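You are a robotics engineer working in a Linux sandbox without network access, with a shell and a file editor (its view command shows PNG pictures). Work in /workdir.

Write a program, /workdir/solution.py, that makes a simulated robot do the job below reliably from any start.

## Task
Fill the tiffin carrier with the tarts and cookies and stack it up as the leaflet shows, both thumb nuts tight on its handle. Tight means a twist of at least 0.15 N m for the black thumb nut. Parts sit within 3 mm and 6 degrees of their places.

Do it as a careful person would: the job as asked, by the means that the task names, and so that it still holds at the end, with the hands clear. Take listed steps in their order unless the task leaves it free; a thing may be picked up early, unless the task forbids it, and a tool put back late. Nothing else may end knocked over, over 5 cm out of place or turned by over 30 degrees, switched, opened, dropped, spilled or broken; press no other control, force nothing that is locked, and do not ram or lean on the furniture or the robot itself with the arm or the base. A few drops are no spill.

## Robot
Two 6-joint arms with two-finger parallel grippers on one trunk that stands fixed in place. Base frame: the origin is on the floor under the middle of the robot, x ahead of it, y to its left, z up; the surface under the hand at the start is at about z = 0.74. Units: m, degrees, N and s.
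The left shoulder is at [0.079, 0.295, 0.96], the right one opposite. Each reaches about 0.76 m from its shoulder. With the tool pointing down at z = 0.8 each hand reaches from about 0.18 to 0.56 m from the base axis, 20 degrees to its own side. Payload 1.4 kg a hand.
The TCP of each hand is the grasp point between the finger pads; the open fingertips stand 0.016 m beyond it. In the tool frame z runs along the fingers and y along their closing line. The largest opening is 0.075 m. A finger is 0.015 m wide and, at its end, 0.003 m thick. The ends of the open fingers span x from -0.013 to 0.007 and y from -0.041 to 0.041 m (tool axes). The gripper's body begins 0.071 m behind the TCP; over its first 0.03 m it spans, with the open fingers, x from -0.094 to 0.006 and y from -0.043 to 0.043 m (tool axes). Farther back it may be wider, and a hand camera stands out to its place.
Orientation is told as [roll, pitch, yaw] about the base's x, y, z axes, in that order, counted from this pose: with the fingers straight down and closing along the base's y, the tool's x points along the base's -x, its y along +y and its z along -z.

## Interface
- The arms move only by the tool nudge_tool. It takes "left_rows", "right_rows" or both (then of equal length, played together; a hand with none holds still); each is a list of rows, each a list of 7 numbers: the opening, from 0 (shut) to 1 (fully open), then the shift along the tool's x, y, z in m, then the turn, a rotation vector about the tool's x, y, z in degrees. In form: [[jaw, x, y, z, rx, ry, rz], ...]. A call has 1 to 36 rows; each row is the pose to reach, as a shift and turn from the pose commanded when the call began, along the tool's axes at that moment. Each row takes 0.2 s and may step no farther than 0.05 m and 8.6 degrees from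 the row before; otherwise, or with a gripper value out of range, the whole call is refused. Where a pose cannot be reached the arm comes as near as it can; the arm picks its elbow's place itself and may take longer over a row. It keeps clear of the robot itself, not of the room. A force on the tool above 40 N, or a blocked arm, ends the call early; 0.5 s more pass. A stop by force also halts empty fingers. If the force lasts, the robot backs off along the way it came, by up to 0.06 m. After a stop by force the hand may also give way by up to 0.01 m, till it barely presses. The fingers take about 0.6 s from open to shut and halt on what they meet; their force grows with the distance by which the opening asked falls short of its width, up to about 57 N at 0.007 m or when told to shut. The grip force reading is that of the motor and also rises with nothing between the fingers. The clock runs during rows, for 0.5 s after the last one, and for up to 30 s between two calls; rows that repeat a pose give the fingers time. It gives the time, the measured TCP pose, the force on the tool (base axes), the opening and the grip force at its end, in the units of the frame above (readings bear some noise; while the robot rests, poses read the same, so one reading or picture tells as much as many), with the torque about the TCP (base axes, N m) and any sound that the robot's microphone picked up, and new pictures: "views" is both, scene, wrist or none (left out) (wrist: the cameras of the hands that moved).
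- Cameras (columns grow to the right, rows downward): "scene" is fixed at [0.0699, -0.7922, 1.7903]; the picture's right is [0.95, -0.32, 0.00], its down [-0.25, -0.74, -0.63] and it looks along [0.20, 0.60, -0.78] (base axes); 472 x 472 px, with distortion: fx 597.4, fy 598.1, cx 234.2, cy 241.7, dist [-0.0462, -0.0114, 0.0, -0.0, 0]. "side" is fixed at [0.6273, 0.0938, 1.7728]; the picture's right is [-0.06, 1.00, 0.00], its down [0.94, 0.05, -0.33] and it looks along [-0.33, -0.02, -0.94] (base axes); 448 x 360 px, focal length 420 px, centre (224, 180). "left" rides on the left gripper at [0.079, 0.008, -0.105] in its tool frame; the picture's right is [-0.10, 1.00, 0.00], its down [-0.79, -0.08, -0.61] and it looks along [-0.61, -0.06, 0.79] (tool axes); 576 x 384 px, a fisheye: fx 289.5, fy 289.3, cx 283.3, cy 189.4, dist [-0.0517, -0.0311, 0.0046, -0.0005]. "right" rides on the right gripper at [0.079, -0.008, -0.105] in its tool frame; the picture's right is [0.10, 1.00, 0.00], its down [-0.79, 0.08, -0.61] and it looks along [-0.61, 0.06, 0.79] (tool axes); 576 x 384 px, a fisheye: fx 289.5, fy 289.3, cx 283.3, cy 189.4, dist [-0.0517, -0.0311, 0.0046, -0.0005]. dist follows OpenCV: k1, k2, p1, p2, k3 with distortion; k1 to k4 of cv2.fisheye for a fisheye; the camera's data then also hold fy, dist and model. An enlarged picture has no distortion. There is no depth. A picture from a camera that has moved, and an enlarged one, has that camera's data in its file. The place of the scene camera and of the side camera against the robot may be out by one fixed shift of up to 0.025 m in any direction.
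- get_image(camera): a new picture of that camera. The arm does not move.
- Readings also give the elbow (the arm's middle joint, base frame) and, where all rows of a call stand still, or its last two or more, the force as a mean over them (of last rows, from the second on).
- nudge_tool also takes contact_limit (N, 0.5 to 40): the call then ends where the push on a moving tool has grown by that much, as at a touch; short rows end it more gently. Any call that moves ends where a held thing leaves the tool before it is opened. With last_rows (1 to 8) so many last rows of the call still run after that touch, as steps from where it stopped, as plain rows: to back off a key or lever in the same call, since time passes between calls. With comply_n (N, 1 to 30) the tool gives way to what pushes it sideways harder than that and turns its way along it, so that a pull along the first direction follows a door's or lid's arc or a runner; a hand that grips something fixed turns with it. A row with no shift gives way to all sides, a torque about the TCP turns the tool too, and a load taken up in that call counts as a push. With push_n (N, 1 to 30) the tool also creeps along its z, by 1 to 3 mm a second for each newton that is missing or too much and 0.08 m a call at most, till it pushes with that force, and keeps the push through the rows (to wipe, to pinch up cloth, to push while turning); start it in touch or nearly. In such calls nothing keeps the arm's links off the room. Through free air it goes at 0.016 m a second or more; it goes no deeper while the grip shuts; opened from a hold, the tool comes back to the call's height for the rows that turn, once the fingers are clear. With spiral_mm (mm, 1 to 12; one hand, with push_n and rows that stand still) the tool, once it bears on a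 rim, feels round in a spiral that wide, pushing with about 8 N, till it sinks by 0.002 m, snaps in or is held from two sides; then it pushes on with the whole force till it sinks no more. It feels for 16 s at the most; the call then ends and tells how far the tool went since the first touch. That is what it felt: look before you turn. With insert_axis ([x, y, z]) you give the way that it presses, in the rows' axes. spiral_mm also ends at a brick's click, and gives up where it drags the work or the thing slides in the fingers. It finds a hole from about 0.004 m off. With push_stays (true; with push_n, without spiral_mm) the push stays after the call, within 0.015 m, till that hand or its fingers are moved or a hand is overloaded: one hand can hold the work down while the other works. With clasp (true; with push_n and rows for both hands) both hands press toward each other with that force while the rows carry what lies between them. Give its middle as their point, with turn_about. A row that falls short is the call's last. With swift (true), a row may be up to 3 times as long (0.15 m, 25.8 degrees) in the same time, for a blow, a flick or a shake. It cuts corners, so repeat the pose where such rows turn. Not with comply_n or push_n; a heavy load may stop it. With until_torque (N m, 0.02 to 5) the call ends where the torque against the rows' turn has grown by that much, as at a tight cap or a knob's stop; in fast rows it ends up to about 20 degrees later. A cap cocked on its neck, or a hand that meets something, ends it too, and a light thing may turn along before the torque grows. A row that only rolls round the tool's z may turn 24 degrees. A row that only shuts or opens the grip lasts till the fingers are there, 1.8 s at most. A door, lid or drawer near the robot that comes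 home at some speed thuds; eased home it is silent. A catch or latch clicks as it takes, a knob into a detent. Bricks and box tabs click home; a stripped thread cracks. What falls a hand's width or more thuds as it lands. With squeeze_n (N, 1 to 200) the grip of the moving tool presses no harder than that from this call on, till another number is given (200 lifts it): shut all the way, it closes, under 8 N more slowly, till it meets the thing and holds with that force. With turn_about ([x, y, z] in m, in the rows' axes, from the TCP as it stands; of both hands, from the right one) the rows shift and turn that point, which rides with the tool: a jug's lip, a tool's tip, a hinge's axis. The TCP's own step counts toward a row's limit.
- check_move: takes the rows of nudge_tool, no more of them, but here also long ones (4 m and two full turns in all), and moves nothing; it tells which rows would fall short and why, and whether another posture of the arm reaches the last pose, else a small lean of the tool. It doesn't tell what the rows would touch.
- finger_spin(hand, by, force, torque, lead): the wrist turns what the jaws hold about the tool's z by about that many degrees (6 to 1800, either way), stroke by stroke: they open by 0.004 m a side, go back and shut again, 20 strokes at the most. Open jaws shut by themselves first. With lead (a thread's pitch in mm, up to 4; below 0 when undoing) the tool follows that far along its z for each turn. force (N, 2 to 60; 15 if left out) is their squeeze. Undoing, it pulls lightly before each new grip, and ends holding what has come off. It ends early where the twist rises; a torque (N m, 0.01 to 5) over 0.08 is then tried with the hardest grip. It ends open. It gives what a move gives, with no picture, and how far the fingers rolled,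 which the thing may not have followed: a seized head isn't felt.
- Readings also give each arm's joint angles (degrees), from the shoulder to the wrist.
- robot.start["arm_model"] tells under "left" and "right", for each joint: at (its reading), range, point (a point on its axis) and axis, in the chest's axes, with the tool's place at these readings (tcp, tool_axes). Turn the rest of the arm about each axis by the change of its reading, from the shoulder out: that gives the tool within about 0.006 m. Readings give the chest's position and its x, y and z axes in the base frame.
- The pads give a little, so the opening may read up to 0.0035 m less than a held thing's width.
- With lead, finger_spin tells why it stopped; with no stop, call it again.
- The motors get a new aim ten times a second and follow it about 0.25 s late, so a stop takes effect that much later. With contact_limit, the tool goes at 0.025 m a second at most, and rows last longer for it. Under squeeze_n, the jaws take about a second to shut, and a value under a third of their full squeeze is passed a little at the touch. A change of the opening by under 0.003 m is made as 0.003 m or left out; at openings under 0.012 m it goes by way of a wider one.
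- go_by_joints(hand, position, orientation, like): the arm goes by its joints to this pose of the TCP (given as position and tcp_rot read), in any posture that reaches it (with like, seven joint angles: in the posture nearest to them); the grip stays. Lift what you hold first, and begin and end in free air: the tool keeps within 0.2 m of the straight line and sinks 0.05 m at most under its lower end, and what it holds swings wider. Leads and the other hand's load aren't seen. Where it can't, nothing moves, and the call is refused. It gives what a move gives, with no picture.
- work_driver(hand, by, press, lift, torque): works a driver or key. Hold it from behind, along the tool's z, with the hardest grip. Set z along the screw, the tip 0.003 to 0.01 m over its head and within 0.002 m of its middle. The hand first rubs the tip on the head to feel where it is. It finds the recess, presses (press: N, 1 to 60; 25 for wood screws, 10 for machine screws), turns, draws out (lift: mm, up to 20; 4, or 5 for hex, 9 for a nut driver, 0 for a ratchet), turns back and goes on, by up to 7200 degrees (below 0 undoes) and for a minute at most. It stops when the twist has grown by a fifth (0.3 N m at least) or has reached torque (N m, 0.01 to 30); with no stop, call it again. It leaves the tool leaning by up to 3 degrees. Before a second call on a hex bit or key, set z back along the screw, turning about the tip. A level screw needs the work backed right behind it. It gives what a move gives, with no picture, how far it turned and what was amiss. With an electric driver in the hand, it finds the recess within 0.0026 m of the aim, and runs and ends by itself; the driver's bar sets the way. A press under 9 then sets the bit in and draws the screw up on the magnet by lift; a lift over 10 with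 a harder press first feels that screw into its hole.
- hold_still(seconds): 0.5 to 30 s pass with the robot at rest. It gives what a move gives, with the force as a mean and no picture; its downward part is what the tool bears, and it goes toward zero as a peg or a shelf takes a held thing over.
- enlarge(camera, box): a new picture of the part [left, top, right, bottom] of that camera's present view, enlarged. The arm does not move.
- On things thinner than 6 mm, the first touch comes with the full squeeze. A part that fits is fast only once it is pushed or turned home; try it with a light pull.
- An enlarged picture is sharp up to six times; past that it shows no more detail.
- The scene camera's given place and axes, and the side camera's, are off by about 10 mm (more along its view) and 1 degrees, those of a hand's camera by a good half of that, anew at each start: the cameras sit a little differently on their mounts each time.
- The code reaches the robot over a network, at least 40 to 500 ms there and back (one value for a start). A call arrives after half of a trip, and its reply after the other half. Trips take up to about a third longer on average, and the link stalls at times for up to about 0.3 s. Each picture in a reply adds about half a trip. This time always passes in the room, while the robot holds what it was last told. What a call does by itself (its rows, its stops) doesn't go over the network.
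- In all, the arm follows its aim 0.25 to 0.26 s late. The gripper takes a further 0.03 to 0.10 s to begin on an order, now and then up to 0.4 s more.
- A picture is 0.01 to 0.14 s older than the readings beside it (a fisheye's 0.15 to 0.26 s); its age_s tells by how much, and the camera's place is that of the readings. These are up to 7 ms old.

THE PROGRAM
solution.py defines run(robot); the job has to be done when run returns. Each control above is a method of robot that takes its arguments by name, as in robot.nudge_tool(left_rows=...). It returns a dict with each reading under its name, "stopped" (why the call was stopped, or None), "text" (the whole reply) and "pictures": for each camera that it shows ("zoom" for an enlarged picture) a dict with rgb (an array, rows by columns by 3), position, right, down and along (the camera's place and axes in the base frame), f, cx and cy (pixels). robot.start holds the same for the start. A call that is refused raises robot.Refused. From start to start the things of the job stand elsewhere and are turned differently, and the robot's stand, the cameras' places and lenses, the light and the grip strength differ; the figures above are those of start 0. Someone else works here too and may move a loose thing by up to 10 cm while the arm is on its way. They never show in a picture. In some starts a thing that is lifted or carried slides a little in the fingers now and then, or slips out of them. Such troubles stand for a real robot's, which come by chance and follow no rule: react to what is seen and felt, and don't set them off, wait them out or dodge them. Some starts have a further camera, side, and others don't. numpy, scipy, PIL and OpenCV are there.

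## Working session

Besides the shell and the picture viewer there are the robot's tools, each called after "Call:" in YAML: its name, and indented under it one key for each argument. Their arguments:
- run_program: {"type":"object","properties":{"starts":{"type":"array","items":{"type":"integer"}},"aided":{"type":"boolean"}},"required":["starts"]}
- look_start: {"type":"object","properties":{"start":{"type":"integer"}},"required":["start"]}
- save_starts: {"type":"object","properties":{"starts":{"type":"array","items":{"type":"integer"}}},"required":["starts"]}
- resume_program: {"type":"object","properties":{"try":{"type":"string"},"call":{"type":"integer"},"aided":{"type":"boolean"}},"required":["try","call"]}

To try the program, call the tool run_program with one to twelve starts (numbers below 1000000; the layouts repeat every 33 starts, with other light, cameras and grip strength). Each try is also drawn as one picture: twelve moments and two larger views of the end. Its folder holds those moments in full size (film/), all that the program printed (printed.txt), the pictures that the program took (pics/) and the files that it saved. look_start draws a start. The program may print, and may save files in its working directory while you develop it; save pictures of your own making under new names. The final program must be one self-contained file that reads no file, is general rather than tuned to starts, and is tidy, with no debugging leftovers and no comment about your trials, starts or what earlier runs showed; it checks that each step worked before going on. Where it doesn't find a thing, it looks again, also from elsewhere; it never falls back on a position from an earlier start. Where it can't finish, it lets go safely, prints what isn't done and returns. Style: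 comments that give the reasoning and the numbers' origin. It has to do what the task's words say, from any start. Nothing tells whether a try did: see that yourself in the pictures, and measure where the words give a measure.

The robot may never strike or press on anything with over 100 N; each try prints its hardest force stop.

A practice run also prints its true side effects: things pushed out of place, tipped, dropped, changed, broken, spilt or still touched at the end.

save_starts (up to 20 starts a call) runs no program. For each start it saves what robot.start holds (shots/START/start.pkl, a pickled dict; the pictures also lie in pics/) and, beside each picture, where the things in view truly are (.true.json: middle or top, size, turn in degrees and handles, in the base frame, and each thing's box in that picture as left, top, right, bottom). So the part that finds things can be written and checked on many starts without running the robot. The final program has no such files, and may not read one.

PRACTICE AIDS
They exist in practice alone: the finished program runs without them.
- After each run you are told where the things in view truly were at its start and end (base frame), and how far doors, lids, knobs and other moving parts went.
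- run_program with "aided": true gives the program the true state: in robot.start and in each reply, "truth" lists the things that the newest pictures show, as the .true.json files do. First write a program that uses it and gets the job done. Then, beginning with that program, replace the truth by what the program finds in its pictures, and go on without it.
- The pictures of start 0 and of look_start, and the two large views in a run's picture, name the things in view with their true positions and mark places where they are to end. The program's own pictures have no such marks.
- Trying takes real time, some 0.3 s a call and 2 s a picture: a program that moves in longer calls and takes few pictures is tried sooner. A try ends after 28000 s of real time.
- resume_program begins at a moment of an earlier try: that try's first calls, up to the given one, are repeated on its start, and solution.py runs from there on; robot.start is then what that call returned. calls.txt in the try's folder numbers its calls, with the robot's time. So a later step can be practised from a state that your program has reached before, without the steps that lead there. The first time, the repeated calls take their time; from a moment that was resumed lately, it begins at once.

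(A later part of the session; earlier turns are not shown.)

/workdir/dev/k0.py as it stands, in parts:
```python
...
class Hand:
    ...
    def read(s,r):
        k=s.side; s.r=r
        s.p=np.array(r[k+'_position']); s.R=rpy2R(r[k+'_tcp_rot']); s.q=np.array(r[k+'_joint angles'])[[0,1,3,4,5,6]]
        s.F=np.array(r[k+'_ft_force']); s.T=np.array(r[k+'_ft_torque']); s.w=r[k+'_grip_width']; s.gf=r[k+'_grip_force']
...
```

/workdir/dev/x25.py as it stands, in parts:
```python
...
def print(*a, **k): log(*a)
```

```bash
cd /workdir; cat /tmp/g6.py; echo ------; cat /tmp/g7.py; echo -----; cat dev/x25.py
```

```text
import glob,re,collections,numpy as np,sys
R=[]
for f in sorted(glob.glob('runs/%s*/log.txt'%sys.argv[1])):
    rr=[]; k=0
    for l in open(f):
        if l.startswith('VAR'): k=0; name=l.split()[1]
        if l.startswith('RES'):
            p=l.split(); v=[float(x) for x in p[2:]]; k+=1
            rr.append(dict(mode=p[1],sq=v[0],w0=v[1],wo=v[2],w=v[6],F=v[7],t=v[8],st=v[9],w2=v[10],F2=v[11],st2=v[13],s=f.split('/')[1][9:],k=k,name=name))
    for m in set(r['mode'] for r in rr):
        med=np.median([r['t']-(r['w0']-r['w'])/15*(m!='jig') for r in rr if r['mode']==m])
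        for r in rr:
            if r['mode']==m: r['dt']=r['t']-(r['w0']-r['w'])/15*(m!='jig')-med
    R+=rr
def table(key,rows):
    D=collections.defaultdict(list)
    for r in rows: D[key(r)].append(r)
    for k in sorted(D):
        w=np.array([min(r['w'],r['w2'] or 99) for r in D[k]]); print('%-22s %3d'%(k,len(w)),' '.join('%3d'%x for x in np.histogram(w,np.r_[-1,np.arange(22.5,28.6,.5),99])[0]),'long',sum(r['dt']>.22 for r in D[k]))
if __name__=='__main__':
    print('bins <22.5, 22.5..28.5 by .5, more')
    table(lambda r:(r['mode'],r['sq']),R); table(lambda r:r['w0'],[r for r in R if r['mode']!='jig'])
    for r in R:
        if min(r['w'],r['w2'] or 99)<22.9 or r['F']>8: print(' '.join('%s'%(round(v,1) if isinstance(v,float) else v) for v in r.values()))
------
import sys; sys.argv=['','050']; exec(open('/tmp/g6.py').read().split("if __name__")[0])
for s in set(r['s'] for r in R):
    rr=[r for r in R if r['s']==s]
    def gen(seed):
        rng=np.random.default_rng(seed)
        while True: yield round(41.4-.3*rng.integers(5),1),rng.choice([1.5,1.8,2.1]),rng.choice(['plain','plain','jig','one']),rng.uniform(-2,2)
    for seed in [x+d for x in range(15000,50000,10) for d in (0,-1)]:
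        g=gen(seed)
        if all((lambda q:q[:3]==(r['w0'],r['sq'],r['mode']))(next(g)) for r in rr[:6]): break
    else: print('no seed',s); continue
    g=gen(seed)
    # measured hand shift
    P=[];last={}
    for l in open('runs/050_start%s/calls.log'%s):
        m=re.match(r'(\d+) (\w+) rows (\d+) pos \[(.*?)\] rot \[(.*?)\] F \[(.*?)\] w (\S+) gf (\S+)(.*)',l)
        if m:
            p=np.array(eval(m[4]))*1000; F=np.array(eval(m[6]))
            if 'squeeze' in m[9]: P.append((np.linalg.norm(last[m[2]][0]-last.get('g',(p,))[0]),np.linalg.norm(p-last[m[2]][0]),np.linalg.norm(F-last[m[2]][1]))); last['g']=(p,F)
            last[m[2]]=(p,F)
    for r,p in zip(rr,P):
        if r['k']==1 or r['k']%15==0: y=0
        new=next(g)[3]; r['dy']=abs(new-y); y=new; r['moved'],r['yield'],r['dF']=p
R=[r for r in R if 'dy' in r]
import pickle; pickle.dump(R,open('/tmp/R.pkl','wb'))
table(lambda r:'dy %.1f'%(r['dy']//.8*.8),R); table(lambda r:'moved %.1f'%min(r['moved']//.5*.5,3),R); table(lambda r:'yield %.1f'%min(r['yield']//.3*.3,1.5),R)
table(lambda r:r['s'],R); table(lambda r:r['name'],R); table(lambda r:'k %02d'%(r['k']//10*10 if r['k']>1 else -1),R)
-----
def run(robot):
    J = make(robot); J.first_survey(); rng = np.random.default_rng(int(abs(robot.start['left_position'][0]) * 1e5))
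    def call(arm, rows, **k):
        t0 = arm.reply['t']; arm.call('nudge_tool', **{arm.side + '_rows': rows}, **k); arm.opening = rows[-1][0] * OPEN
        return '%.2f %.1f %.2f %d' % (arm.width * 1000, arm.reply[arm.side + '_grip_force'], arm.reply['t'] - t0, bool(arm.reply['stopped']))
    ps = sorted([t for t in J.loose if t.kind == 'pastry' and t.doubt < .1], key=lambda t: norm(pos(t.T)[:2] - MIDDLE)); n = 0
    for t in ps:
        if n >= 520: break
        try:
            t.examined = True; ms = J.takes(t, t.T)
            if not ms or ms[0].cost > 12: continue
            m = ms[0]; arm, g = m.arm, m.grasp; t.T = m.start
            J.go(arm, raised(t.T @ g.T, HOVER), g.opening)
            if not J.look_at_part(arm, t): continue
            arm.follow([raised(t.T @ g.T, CLOSE)], pace=.01, shake=True, rest=0)
            if not J.look_at_part(arm, t): continue
            P = t.T @ g.T; arm.follow([P], pace=.01, shake=True, rest=0); arm.settle(P, within=1.4 * MM)
            log('VAR', t.name, arm.side); y = lows = 0
            for k in range(120):
                if k % 30 == 29:
                    if not J.look_at_part(arm, t): break
                    arm.follow([t.T @ g.T], pace=.01, shake=True, rest=0); y = 0
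                w0 = 42.0 - .6 * rng.integers(4); sq = rng.choice([1.9, 2.2, 2.5]); mode = rng.choice(['still', 'shift', 'shift', 'pre'])
                new = y if mode == 'still' else rng.uniform(-2, 2) * MM; dy, y = new - y, new
                pre = [[w / 75, 0, dy, 0, 0, 0, 0] for w in (w0, 31.5, 31.5, w0, w0)] if mode == 'pre' else []
                a = call(arm, [[w0 / 75, 0, 0, 0, 0, 0, 0], [w0 / 75, 0, dy, 0, 0, 0, 0]] + pre)
                b = call(arm, [[0] * 7] * 3, squeeze_n=float(sq)); w, F = arm.width, arm.reply[arm.side + '_grip_force']
                c = '0 0 0 0'
                log('RES', mode, sq, '%.1f' % w0, a, b, c); n += 1
                lows = lows + 1 if F < .7 else 0
                if w < .0224 or F > 9 or lows > 1: break
            call(arm, [[.55, 0, 0, 0, 0, 0, 0]] * 2); arm.follow([raised(arm.T, .045)])
        except (Failed, robot.Refused) as e:
            log('ERR', e)
def print(*a, **k): log(*a)
```

```bash
cd /workdir; cat src/d_arm.py src/e_grasp.py
```

```text
# ---------------------------------------------------------------------------------------------
# The arms.
# ---------------------------------------------------------------------------------------------
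JOINTS = [0, 1, 3, 4, 5, 6]  # the third of the seven readings is no joint on this arm
BENT_ELBOW = 20.0  # the elbow reads 14 degrees when straight; near that it is slow to answer
FRICTION = np.array([0.2, 0.3, 0.22, 0.22, 0.22, 0.22])  # degrees that each joint trails its aim by, as read
# A sway of the aims that dies away leaves each joint in the middle of that band; with these signs the
# joints' sways mostly cancel at the fingers.
SHAKE = np.outer([0.5, -0.5, 0.4, -0.35, 0.3, -0.25, 0.2, -0.1, 0], [1, 1, -1, 1, 1, 1])


class Kinematics:
    """A waist, three parallel pitch joints, a wrist swing and a roll; the last two axes meet."""

    def __init__(self, model, chest):
        self.at = np.array(model["at"], float)[JOINTS]
        self.limits = np.array(model["range"], float)[JOINTS]
        self.limits[2, 0] = BENT_ELBOW
        self.points = points = np.array(model["point"], float)[JOINTS] + chest
        self.axes = unit(np.array(model["axis"], float)[JOINTS])
        self.home = shift(*(np.array(model["tcp"]) + chest))
        self.home[:3, :3] = Rotation.from_matrix(np.array(model["tool_axes"]).T).as_matrix()
        self.waist = points[0]
        wrist = points[5] + self.axes[5] * ((points[4] - points[5]) @ self.axes[5])
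        self.wrist = apply(inv(self.home), wrist)
        out = np.cross(self.axes[1], UP)
        shoulder, elbow, bend, end = (complex((p - self.waist) @ out, p[2]) for p in (*points[1:4], wrist))
        self.shoulder, self.links = shoulder, (abs(elbow - shoulder), abs(bend - elbow), abs(end - bend))
        self.signs = np.sign([self.axes[0, 2], -1, 1, 1, self.axes[4] @ out, -self.axes[5, 2]])
        self.zero = np.zeros(6)
        self.zero = self.solve(self.home) - self.at

    def forward(self, angles):
        T = np.eye(4)
        for point, axis, angle in zip(self.points, self.axes, angles - self.at):
            joint = turn(*axis * angle)
            joint[:3, 3] = point - joint[:3, :3] @ point
            T = T @ joint
        return T @ self.home

    def solve(self, T):
        """The joint angles, elbow up, for one tool pose or many; out of reach the arm is straight."""
        x, y, fingers = T[..., :3, 0], T[..., :3, 1], T[..., :3, 2]
        wrist = T[..., :3, :3] @ self.wrist + T[..., :3, 3]
        level = (wrist - self.waist) * [1, 1, 0]
        out = unit(level)
        left = np.cross(UP, out)
        swing_axis = unit(np.cross(fingers, left))
        pitch = np.arctan2(fingers[..., 2], dot(fingers, out))  # the last link points the way the fingers do
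        upper, fore, last = self.links
        reach = norm(level) + 1j * wrist[..., 2] - last * np.exp(1j * pitch) - self.shoulder
        elbow = np.arccos(np.clip((abs(reach) ** 2 - upper ** 2 - fore ** 2) / (2 * upper * fore), -1, 1))
        rise = np.angle(reach) + np.arctan2(fore * np.sin(elbow), upper + fore * np.cos(elbow))
        angles = [np.arctan2(out[..., 1], out[..., 0]), rise, elbow, rise - elbow - pitch,
                  np.arcsin(dot(fingers, left)), np.arctan2(dot(y, swing_axis), -dot(x, swing_axis))]
        return np.degrees(np.stack(angles, -1)) * self.signs - self.zero


class Arm:
    """One arm with its gripper and its camera. Its poses are true ones, as far as it is calibrated."""

    def __init__(self, robot, side):
        self.robot, self.side = robot, side
        self.kin = Kinematics(robot.start["arm_model"][side], np.array(robot.start["chest position"]))
        self.load = self.held = None  # the part in the hand, and its pose in the tool frame
        self.grasp = self.origin = None  # how it was taken, and from where
        self.looks = 0  # how often it has been seen there
        self.take(robot.start)
        self.opening = OPEN
        self.lead = np.zeros(6)  # how far each joint's aim is ahead of the joint
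        self.snags = []  # postures that it could not get to
        self.lens = View(robot.start["pictures"][side], np.eye(4))
        self.mount = self.told_mount = inv(self.read) @ reported_camera(robot.start["pictures"][side])
        self.set_errors(np.zeros(9))

    def set_errors(self, errors):
        """Six errors of the joints' readings, and the error of the tool's place in the start posture."""
        self.errors = errors
        self.offset = shift(*(errors[6:] + pos(self.kin.home) - pos(self.kin.forward(self.kin.at + errors[:6]))))

    def find_mount(self, pictures):
        """The camera sits up to a centimetre off its told place; the fingers' outline in its pictures tells how."""
        sides = [FINGER_CORNERS * [1, s, 1] + [0, s * self.width / 2, 0] for s in SIDES]
        lines = [line(corners[a], corners[b]) for corners in sides for a, b in FINGER_EDGES]
        outline = tuple(np.concatenate(part) for part in zip(*lines))
        seen = [(View(picture, self.told_mount), outline) for picture in pictures]
        eye, still = pos(self.told_mount), np.eye(4)
        steps = steps_around(seen[0][0], TIP, 15 * MM, 15 * MM, MM)
        spread = np.array([5 * MM] * 3 + [0.35] * 3)
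        tries = [refine(shift(*d[:3]), seen, still, spread, eye, (2, 2, 1.4, 1, 1, 0.7, 0.7))
                 for d, _ in search(still, seen, eye, steps, 0.7 * MM)]
        self.mount = inv(max(tries, key=lambda t: t[1])[0]) @ self.told_mount

    def take(self, reply):
        self.read = shift(*reply[self.side + "_position"]) @ TOOL_DOWN
        self.read[:3, :3] = Rotation.from_euler("xyz", reply[self.side + "_tcp_rot"], degrees=True).as_matrix() @ self.read[:3, :3]
        self.width = reply[self.side + "_grip_width"]
        self.reply = reply
        self.take_angles(self.kin.solve(self.read))

    def take_angles(self, angles):
        self.angles = angles
        if self.load:
            self.load.T = self.T @ self.held

    def pose_at(self, angles):
        return self.offset @ self.kin.forward(angles + self.errors[:6])

    def angles_for(self, T):
        return self.kin.solve(inv(self.offset) @ T) - self.errors[:6]

    @property
    def T(self):
        return self.pose_at(self.angles)

    def spare(self, T):
        """Degrees that each joint has to spare at T (one pose or many); those of a nearly straight elbow count for less."""
        angles = self.angles_for(T)
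        return np.minimum((angles - self.kin.limits[:, 0]) * [1, 1, 0.6, 1, 1, 1], self.kin.limits[:, 1] - angles)

    def margin(self, T):
        return self.spare(T).min(-1)

    def within_reach(self, T, margin=8.0):
        """T, moved to or from the waist as far as shoulder and elbow need for this margin, and turned as far as the wrist does."""
        out = unit((pos(T) - self.kin.waist) * [1, 1, 0])
        poses = np.array([shift(*out * d) @ T for d in sorted(span(0.15, 0.005), key=abs)])
        angles = self.angles_for(poses[np.minimum(self.spare(poses)[:, 1:3].min(1), margin).argmax()])
        return self.pose_at(np.clip(angles, *(self.kin.limits + [margin, -margin]).T))

    def call(self, name, **arguments):
        reply = getattr(self.robot, name)(**arguments)
        self.take(reply)
        return reply

    def play(self, steps, **options):
        """Play rows, given as poses relative to the tool; tells whether they ran to their end."""
        rows = [[self.opening / OPEN, *pos(S), *Rotation.from_matrix(S[:3, :3]).as_rotvec(degrees=True)] for S in steps]
        reply = self.call("nudge_tool", **{self.side + "_rows": np.round(rows, 6).tolist()}, **options)
        if self.load and "left the tool" in (reply["stopped"] or ""):
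            raise Lost("the %s slipped in the fingers" % self.load.name)
        return not reply["stopped"]

    def follow(self, path, pace=0.03, rest=1, shake=False, **options):
        """Go through the poses at up to pace (m) a row, setting out and arriving gently.

        Rows are reckoned from the measured pose, so whatever the soft joints fell short by is made up.
        """
        path = [self.T, *path]
        gaps = [gap(a, b) for a, b in zip(path, path[1:])]
        rows = np.cumsum([0] + [max(norm(d[:3]) / pace, norm(d[3:]) / 7, 1e-6) for d in gaps])
        count = math.ceil(rows[-1] + min(2.4, 2 * rows[-1]))
        strides = [min(1, 0.3 * (k + 1), 0.3 * (count - k)) for k in range(count)]
        angles = self.angles
        push = np.clip(abs(self.angles_for(path[-1]) - angles) / FRICTION - 1, 0, 1)  # small moves would overshoot
        aims = [self.kin.forward(angles + self.lead)]
        for at in np.cumsum(strides) / sum(strides) * rows[-1]:
            i = min(np.searchsorted(rows, at) - 1, len(gaps) - 1)
            before, angles = angles, self.angles_for(nudged(path[i], gaps[i] * (at - rows[i]) / (rows[i + 1] - rows[i])))
            # A joint that turns back stays put until its aim has crossed the band of its friction.
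            self.lead = np.clip(self.lead + push * (angles - before), -FRICTION, FRICTION)
            aims.append(self.kin.forward(angles + self.lead))
        if shake:
            aims += [self.kin.forward(angles + sway) for sway in SHAKE]
        aims += aims[-1:] * rest
        done = all(self.play([inv(aims[i]) @ T for T in aims[i + 1:i + 37]], **options) for i in range(0, len(aims) - 1, 36))
        self.lead = np.zeros(6) if shake else np.clip(self.lead + angles - self.angles, -FRICTION, FRICTION)
        return done

    def settle(self, T, within=0.5 * MM, tries=4):
        """Close the last millimetres to T, which friction and sag leave."""
        for _ in range(tries):
            d = gap(self.T @ shift(*TIP), T @ shift(*TIP))
            if norm(d[:3]) < within and norm(d[3:]) < 0.5:
                break
            self.follow([T], rest=0, shake=True)
            self.confirm(T, 9 * MM)

    def confirm(self, T, within):
        """Make sure that the hand has got to T; going on against what stopped it would only press harder."""
        if norm(pos(self.T) - pos(T)) > within:
            self.snags.append(self.angles_for(T))
            raise Failed("the %s hand fell short of its goal" % self.side)

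    def play_poses(self, start, poses, **options):
        """Move the aim as from start through the poses; unlike follow, this keeps up any push that is on."""
        aims = [self.kin.forward(angles) for angles in self.angles_for(np.array([start, *poses]))]
        return self.play([inv(aims[0]) @ T for T in aims[1:]], **options)

    def press(self, depth):
        """Lower the aim by depth, so that the hand bears on what it meets; a depth below 0 takes that back."""
        self.play_poses(self.T, [raised(self.T, -depth * k / 4) for k in range(1, 5)])

    def grip(self, opening, **options):
        self.opening = opening
        self.play([np.eye(4)] * 3, **options)

    def holds(self):
        """Whether the part keeps the shut fingers apart; they give, and so does a pastry."""
        return 0.4 * self.grasp.width < self.width < self.grasp.width + 3 * MM

    def picture(self):
        return self.robot.get_image(camera=self.side)["pictures"][self.side]

    def look(self, around):
        """A view from this hand's camera, enlarged to the points around.

        A picture is older than the readings beside it, so it is taken again if the arm was still creeping.
        """
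        self.lens.T = self.T @ self.mount
        u = np.clip(self.lens.project(around), 0, self.lens.size - 1)
        middle, half = (u.min(0) + u.max(0)) / 2, max(np.ptp(u, axis=0).max() / 2, 40)
        box = np.r_[np.maximum(middle - half, 0), np.minimum(middle + half, self.lens.size)].astype(int).tolist()
        for _ in range(4):
            before, view = pos(self.T), self.view_of(self.robot.enlarge(camera=self.side, box=box)["pictures"]["zoom"], self.width)
            self.take_angles(view.angles)
            if norm(pos(self.T) - before) < 0.6 * MM:
                break
        return view

    def view_of(self, picture, opening):
        angles = self.kin.solve(reported_camera(picture) @ inv(self.told_mount))
        T = self.pose_at(angles)
        view = View(picture, T @ self.mount)
        view.arm, view.angles = self, angles
        for piece in Gripper.at(opening).seen:
            view.block(apply(T, piece))
        return view


# ---------------------------------------------------------------------------------------------
# Grasps, and how well an arm can make them.
# ---------------------------------------------------------------------------------------------
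class Grasp:
    """The tool's pose in a part's frame, with the pads' point depth (mm) behind the tips at point (mm)."""

    def __init__(self, point, yaw, tilt, depth, width, spare, roll=0.0, cost=0.0):
        self.T = tool(np.array(point) * MM, yaw, tilt, roll) @ shift(z=depth * MM - TIP[2])
        self.width, self.opening = width * MM, min(OPEN, (width + spare) * MM)
        self.parting = (width + spare / 2) * MM  # enough to let go
        self.cost = cost


def righting(z, width):
    """Grasps from every side, for a small part that lies on its side or on its head."""
    return [Grasp((0, 0, z), 0, tilt, depth, width, 12, cost=cost)
            for tilt in range(-180, 180, 5) if abs(tilt - 15) > 35 for depth, cost in ((5.5, 1), (3.5, 2.5))]


def stretching(width):
    """Grasps with the flattest hand whose camera stays off the table, for a small part at the end of the reach.

    The tips get as far beyond the part's middle as they can; short of it, only friction keeps the part between them.
    """
    return [Grasp(turn(z=yaw)[:3, :3] @ [beyond, 0, z], yaw, tilt, 0, width, 12, cost=cost) for yaw in (-5, 0, 5)
            for tilt, z, beyond, cost in ((50, 11, 3.5, 6), (55, 15, 4, 11), (55, 15, 1.5, 21), (55, 15, -1, 33),
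                                          (55, 15, -3.5, 47), (55, 15, -6.5, 63), (55, 15, -9.5, 80))]


TILTS = (0, 10, 20, 26, 32, 37, 42, 47)  # at 55 degrees the camera is down on the table
BACK_TILTS = (-30, -20, -10)  # the other way, the fingers' roots are down on it at 37
GRASPS = {
    # The bare base is light enough to be carried by the top of a rod.
    "base": [Grasp((ROD_X / MM, 0, 105), yaw, tilt, 5, 6, 22, cost=abs(abs(yaw) - 90) / 45)
             for yaw in (-135, -110, -90, -70, 70, 90, 110, 135, 180) for tilt in TILTS],
    # A tier is pinched by a divider, clear of the crossing one, with the tips' lower corner 1 mm over the floor.
    "tier": [Grasp(turn(z=yaw)[:3, :3] @ [along, 0, 5 + 5.5 * math.sin(math.radians(tilt))], yaw, tilt, 0, 3, 16)
             for yaw in (0, 90) for tilt in TILTS for along in (-15, 19) if along < 0 or tilt >= 20]
            # Its wall gives a worse hold, but one that can be had farther off.
            + [Grasp(turn(z=yaw)[:3, :3] @ [0, 54.5 * side, 24], yaw, tilt, 4, 3, 16, cost=tilt / 6)
               for yaw in range(-60, 61, 15) for side in SIDES for tilt in (40, 47, 52, 57)],
    "lid": [Grasp((0, 0, 19.5), yaw, tilt, 7, 19.6, 16) for yaw in range(0, 180, 15) for tilt in TILTS],
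    # A handle that lies on its side is taken from the way of its grip; turned up, it has the hand leaning back.
    "handle": [Grasp((0, 0, 47), 90, tilt, 10, 57.6, 16) for tilt in TILTS]
              + [Grasp((0, 0, 47), 90, tilt, 4, 57.6, 16, cost=8) for tilt in (-42, -50, -58)]
              + [Grasp((0, 0, 49.5), 0, tilt, 8, 18, 16, cost=0.5) for tilt in TILTS],
    "nut": [Grasp((0, 0, 12), 0, tilt, 6, 23.7, 14) for tilt in BACK_TILTS + TILTS] + stretching(23.7) + righting(11.5, 23.7),
    # A pastry is held by the rim of its cup. The cup's wall leans by 8 degrees, so the hand may, too.
    "pastry": [Grasp((0, 0, 13.4), 0, tilt, 5.5, 29.4, 12, roll, cost=abs(roll) / 20 + 2 * (tilt < -20))
               for tilt in BACK_TILTS + TILTS for roll in (-8, 0, 8)] + stretching(29.4) + righting(12, 29.4),
}
# A pastry keeps a dent from about 7 N on. A set squeeze is passed at the touch; measured, that is least near 1.8 N.
SQUEEZE = {"nut": 30, "pastry": 1.8}  # any other part gets 200 N, which lifts the limit
ROUND = np.array([turn(z=yaw) for yaw in range(0, 360, 15)])
SYMMETRIES = {kind: ROUND if kind in ("nut", "pastry") else ROUND[::12] for kind in SHAPES}
SLIMMEST = tool([0, 0, 0], 0, 20)[2, :3]  # the tool's direction along which the fingers taper evenly
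# The robot's own body with the margin that check_move keeps: the beam, and a column under each shoulder.
BODY = np.concatenate([np.c_[centres, np.full(len(centres), radius)] for centres, radius in (
    (grid([0.155], span(0.55, 0.01), np.linspace(0.807, 0.84, 4)), 0.01),
    (grid(np.arange(0.03, 0.15, 0.02), span(0.56, 0.02), [0.835]), 0.015),
    (grid([0.06], [-0.3, 0.3], np.arange(0.85, 1.06, 0.03)), 0.055))])


def near_balls(balls, point, reach=0.27):
    return balls[(norm(balls[:, :3] - point) < reach) & (balls[:, 2] + balls[:, 3] > point[2] - 0.03)]


def in_sight(eye, point, balls):
    """Whether nothing but a tier's wall or a low neighbour stands between the eye and a point."""
    balls = balls[(balls[:, 2] > point[2] + 0.025) | (norm(balls[:, :3] - point) > 0.08)]
    way = point - eye
    along = np.clip((balls[:, :3] - eye) @ way / (way @ way), 0, 1)
    return (norm(balls[:, :3] - eye - along[:, None] * way) > balls[:, 3] + along * 0.012).all()


def slant_cost(poses):
    """On the carrier a small part is steered by a look down on it, which fails as the camera's line of sight flattens."""
    return (np.maximum(np.degrees(np.arccos(poses[:, 2, :3] @ unit(CAMERA))) - 55, 0) / 4.5) ** 2


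def best_pose(arm, poses, opening, balls, lift, extra=0.0, watched=None, most=np.inf):
    """The cost and the index of the cheapest of these tool poses; the cost grows as room, reach and sight run out.

    The hand comes down from lift above, and has to see the point watched, or else what lies between its fingers.
    Poses that cost more than most are passed over.
    """
    hand = Gripper.at(opening)
    above = hand.lowest(poses) > TABLE
    if not above.any():
        return np.inf, None
    high = lifted(poses, lift)
    angles, high_angles, margin = arm.angles_for(poses), arm.angles_for(high), np.minimum(arm.margin(poses), arm.margin(high))
    costs = extra + (np.maximum(16 - margin, 0) / 12) ** 2 + ((angles[:, 4] - 90) / 45) ** 2 + (angles[:, 5] / 130) ** 2
    # Under some 35 degrees of bend the elbow creeps, and the hand is a centimetre from where it is read.
    costs += (np.maximum(46 - np.minimum(angles, high_angles)[:, 2], 0) / 5.5) ** 2
    costs += 2 * (1 - poses[:, 2, :3] @ SLIMMEST) + 0.4 * np.minimum(abs(angles - arm.angles).max(1) / 40, 1)
    costs += sum(30 * (np.minimum(abs(angles - snag), abs(high_angles - snag)).max(1) < 8) for snag in arm.snags)
    costs[(margin < 0) | ~above] = np.inf
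    best = np.inf, None
    for i in np.argsort(costs):
        if costs[i] >= most:
            break
        T, room = poses[i], hand.clearance(poses[i], balls)
        if T[0, 3] < BEAM_FACE + 0.22:  # on its way down the camera has to get past the beam
            room = min(room, *(hand.clearance(lifted(T, h), BODY) for h in (0.025, 0.05, 0.075, 0.1)))
        cost = costs[i] + (max(7 * MM - room, 0) / (2.5 * MM)) ** 2 + 40 * (room < -MM)  # grazing is the last resort
        if room > -3 * MM and cost < most:
            # Only the fingertips are steered by eye, so what stands farther from them gets twice the berth.
            beyond = balls[(norm(balls[:, :3] - pos(T)) > 0.05) & (balls[:, 0] > BEAM_FACE)]
            cost += (max(14 * MM - hand.clearance(T, beyond), 0) / (5 * MM)) ** 2
            point = pos(T) if watched is None else watched
            for eye in (pos(lifted(T, h) @ arm.mount) for h in (min(lift, 0.045), 0.0)):
                cost += 6 * (not in_sight(eye, point, balls)) + 30 * (not past_beam(eye, point))
            if cost < most:
                best, most = (cost, i), cost
    return best
```

```bash
cd /workdir; cat > /tmp/g8.py <<'E'
import sys; sys.argv=['','051']; exec(open('/tmp/g6.py').read().split("if __name__")[0])
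for s in set(r['s'] for r in R):
    rr=[r for r in R if r['s']==s]
    med=np.median([r['t']-(r['w0']-r['w'])/15 for r in rr])
    for r in rr: r['re']=r['t']-(r['w0']-r['w'])/15-med>.25; r['dent']=r['w']<22.5 or r['F']>9
def tab(key):
    D=collections.defaultdict(list)
    for r in R: D[key(r)].append(r)
    for k in sorted(D): print('%-22s n %4d  re %3d (%.1f%%) dent %2d (%.1f%%)  w<23.3 %d  medF %.1f p99F %.1f'%(k,len(D[k]),sum(r['re'] for r in D[k]),100*np.mean([r['re'] for r in D[k]]),sum(r['dent'] for r in D[k]),100*np.mean([r['dent'] for r in D[k]]),sum(r['w']<23.3 for r in D[k]),np.median([r['F'] for r in D[k]]),np.percentile([r['F'] for r in D[k]],99)))
tab(lambda r:r['sq']);tab(lambda r:r['w0']);tab(lambda r:r['mode']);tab(lambda r:(r['sq'],r['w0']));tab(lambda r:r['s'])
for r in R:
    if r['dent']: print(r['s'],r['name'],r['k'],r['mode'],r['sq'],r['w0'],r['w'],r['F'],r['t'],r['re'])
E
python /tmp/g8.py
```

```text
1.9                    n  612  re 109 (17.8%) dent 14 (2.3%)  w<23.3 32  medF 2.9 p99F 13.2
2.2                    n  685  re 125 (18.2%) dent 19 (2.8%)  w<23.3 57  medF 3.1 p99F 12.5
2.5                    n  626  re 124 (19.8%) dent 33 (5.3%)  w<23.3 76  medF 3.4 p99F 14.0
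40.2                   n  469  re 114 (24.3%) dent 17 (3.6%)  w<23.3 45  medF 3.8 p99F 15.1
40.8                   n  497  re  69 (13.9%) dent 10 (2.0%)  w<23.3 21  medF 3.3 p99F 6.8
41.4                   n  489  re  67 (13.7%) dent 15 (3.1%)  w<23.3 33  medF 2.9 p99F 7.6
42.0                   n  468  re 108 (23.1%) dent 24 (5.1%)  w<23.3 66  medF 2.5 p99F 15.4
pre                    n  457  re  86 (18.8%) dent 20 (4.4%)  w<23.3 42  medF 3.2 p99F 13.3
shift                  n  948  re 172 (18.1%) dent 32 (3.4%)  w<23.3 85  medF 3.1 p99F 9.1
still                  n  518  re 100 (19.3%) dent 14 (2.7%)  w<23.3 38  medF 3.2 p99F 14.3
(1.9, 40.2)            n  155  re  45 (29.0%) dent  6 (3.9%)  w<23.3 13  medF 3.5 p99F 16.3
(1.9, 40.8)            n  145  re  24 (16.6%) dent  1 (0.7%)  w<23.3 2  medF 3.2 p99F 6.3
(1.9, 41.4)            n  154  re  12 (7.8%) dent  0 (0.0%)  w<23.3 5  medF 2.7 p99F 5.7
(1.9, 42.0)            n  158  re  28 (17.7%) dent  7 (4.4%)  w<23.3 12  medF 1.8 p99F 14.8
(2.2, 40.2)            n  164  re  36 (22.0%) dent  7 (4.3%)  w<23.3 19  medF 3.7 p99F 13.2
(2.2, 40.8)            n  186  re  26 (14.0%) dent  3 (1.6%)  w<23.3 8  medF 3.2 p99F 7.3
(2.2, 41.4)            n  174  re  22 (12.6%) dent  2 (1.1%)  w<23.3 7  medF 2.8 p99F 6.5
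(2.2, 42.0)            n  161  re  41 (25.5%) dent  7 (4.3%)  w<23.3 23  medF 2.6 p99F 10.4
(2.5, 40.2)            n  150  re  33 (22.0%) dent  4 (2.7%)  w<23.3 13  medF 4.1 p99F 7.2
(2.5, 40.8)            n  166  re  19 (11.4%) dent  6 (3.6%)  w<23.3 11  medF 3.3 p99F 9.5
(2.5, 41.4)            n  161  re  33 (20.5%) dent 13 (8.1%)  w<23.3 21  medF 3.0 p99F 14.0
(2.5, 42.0)            n  149  re  39 (26.2%) dent 10 (6.7%)  w<23.3 31  medF 3.4 p99F 13.6
141                    n  305  re  65 (21.3%) dent  8 (2.6%)  w<23.3 25  medF 3.2 p99F 8.4
142                    n  458  re  70 (15.3%) dent 10 (2.2%)  w<23.3 28  medF 3.2 p99F 7.9
146                    n  262  re  55 (21.0%) dent  8 (3.1%)  w<23.3 22  medF 3.2 p99F 16.2
148                    n  255  re  54 (21.2%) dent 17 (6.7%)  w<23.3 42  medF 3.1 p99F 15.8
151                    n  172  re  44 (25.6%) dent  7 (4.1%)  w<23.3 19  medF 3.0 p99F 9.2
156                    n  220  re  29 (13.2%) dent  6 (2.7%)  w<23.3 16  medF 3.2 p99F 8.4
163                    n  251  re  41 (16.3%) dent 10 (4.0%)  w<23.3 13  medF 3.0 p99F 10.6
141 pineapple 48 shift 1.9 42.0 21.5 9.4 3.0 True
141 pineapple 37 pre 1.9 42.0 22.3 6.1 2.8 True
141 cashew 35 shift 2.5 41.4 22.3 6.2 2.7 True
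141 cashew 29 pre 2.2 42.0 22.0 4.1 2.7 True
141 chocolate 50 shift 2.2 42.0 21.5 20.0 2.7 True
141 cashew 49 shift 2.2 40.2 21.5 7.9 2.5 False
141 cashew 25 shift 2.5 41.4 22.3 5.7 2.8 True
141 pineapple 32 pre 2.2 40.2 21.5 12.7 2.6 True
142 chocolate 32 shift 2.5 42.0 22.2 8.0 2.6 False
142 cashew 12 shift 2.5 40.8 24.6 14.2 2.6 True
142 pineapple 23 shift 1.9 42.0 23.7 16.3 2.8 True
142 pineapple 11 shift 2.5 42.0 21.9 2.7 2.9 True
142 cashew 113 shift 2.2 40.2 20.7 14.7 2.9 True
142 cashew 65 shift 2.5 41.4 21.9 7.3 2.8 True
142 chocolate 81 still 2.5 41.4 23.4 14.5 2.9 True
142 pineapple 3 shift 1.9 42.0 17.1 4.0 2.7 False
142 chocolate 65 shift 2.2 41.4 22.2 6.4 2.8 True
142 cashew 53 pre 2.5 40.8 22.2 5.4 2.3 False
146 pineapple 28 still 1.9 40.2 21.4 16.7 2.6 True
146 cashew 23 shift 1.9 40.2 21.6 7.6 2.6 True
146 pineapple 66 still 2.5 41.4 22.1 6.1 2.8 True
146 chocolate 10 still 2.5 40.2 22.1 2.4 2.6 True
146 chocolate 20 still 2.5 40.2 21.8 20.2 2.7 True
146 pineapple 11 pre 2.5 42.0 21.0 10.8 2.8 True
146 cashew 41 shift 2.2 40.8 22.7 15.9 2.5 True
146 chocolate 63 still 1.9 40.2 23.1 18.4 2.6 True
148 cashew 21 still 2.2 40.8 21.7 10.7 2.5 True
148 chocolate 58 shift 2.5 42.0 22.4 2.5 2.7 True
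148 chocolate 61 shift 1.9 42.0 21.3 13.7 3.0 True
148 pineapple 11 shift 2.5 40.8 21.7 17.4 2.5 True
148 chocolate 13 pre 2.5 41.4 22.4 15.9 2.4 False
148 chocolate 20 pre 1.9 40.2 25.1 16.0 2.5 True
148 cashew 4 pre 2.2 40.2 21.3 14.0 2.5 True
148 cashew 18 pre 2.5 40.8 22.4 6.2 2.5 True
148 cashew 23 pre 2.2 42.0 22.4 6.1 2.7 True
148 cashew 26 shift 1.9 40.8 22.0 2.6 2.5 True
148 pineapple 31 shift 2.5 40.8 22.4 4.7 2.2 False
148 pineapple 44 shift 2.5 41.4 21.7 7.5 2.8 True
148 chocolate 22 shift 2.5 41.4 22.4 6.5 2.5 True
148 chocolate 33 pre 2.5 41.4 22.4 6.6 2.5 True
148 chocolate 35 still 2.5 42.0 22.4 6.6 2.7 True
148 chocolate 40 shift 2.5 42.0 22.4 6.5 2.7 True
148 chocolate 55 shift 1.9 40.2 22.8 15.8 2.5 True
151 cashew 32 shift 2.5 41.4 21.6 0.5 2.8 False
151 cashew 16 still 2.2 40.2 21.2 12.5 2.8 True
151 chocolate 14 shift 2.5 41.4 22.3 6.8 2.8 True
151 cashew 25 pre 2.5 42.0 22.3 7.1 3.0 True
151 pineapple 18 pre 2.2 40.2 20.9 7.8 2.7 False
151 chocolate 18 still 2.5 42.0 21.6 17.8 2.9 True
151 cashew 49 still 2.5 42.0 22.3 6.3 3.0 True
156 pineapple 100 still 2.2 42.0 0.0 15.0 3.7 False
156 pineapple 31 pre 1.9 42.0 24.1 17.5 2.9 True
156 cashew 19 pre 2.5 41.4 22.2 6.2 2.9 True
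156 cashew 12 shift 1.9 40.2 21.8 8.7 2.7 True
156 cashew 47 shift 1.9 42.0 22.2 6.5 2.9 True
156 cashew 11 pre 2.2 42.0 22.2 6.7 2.8 True
163 pineapple 10 shift 2.2 41.4 21.5 16.7 3.2 True
163 cashew 73 pre 2.5 42.0 24.4 16.2 3.0 True
163 chocolate 5 still 2.5 41.4 21.8 13.6 3.0 True
163 pineapple 19 still 2.2 40.2 22.0 2.4 2.9 True
163 cashew 56 shift 2.2 42.0 22.1 6.7 3.1 True
163 pineapple 24 pre 2.2 42.0 22.4 6.4 3.1 True
163 pineapple 29 shift 2.5 40.2 22.2 6.1 3.0 True
163 chocolate 3 pre 2.2 40.8 21.8 2.3 2.8 False
163 chocolate 55 pre 2.5 40.2 22.4 5.4 2.9 True
163 chocolate 56 shift 2.5 40.8 22.1 7.0 3.1 True
```

```bash
cd /workdir; ls dev/
```

```text
b8.pkl
bumps.py
c0.py
ck.py
e1.py
e2.py
ed.py
ex.py
f.pkl
f0.py
g0.py
hook0.py
hook0_old.py
hook1.py
k0.py
off.py
p.sh
pics.py
plan.py
plot.py
r0.py
s0.py
sh.py
sv.py
t1.py
t2.py
top.py
v.py
v0.py
x1.py
x10.py
x11.py
x12.py
x13.py
x14.py
x15.py
x16.py
x17.py
x18.py
x19.py
x2.py
x20.py
x21.py
x22.py
x23.py
x24.py
x25.py
x3.py
x30.py
x4.py
x5.py
x6.py
x6a.py
x7.py
x8.py
x9.py
```

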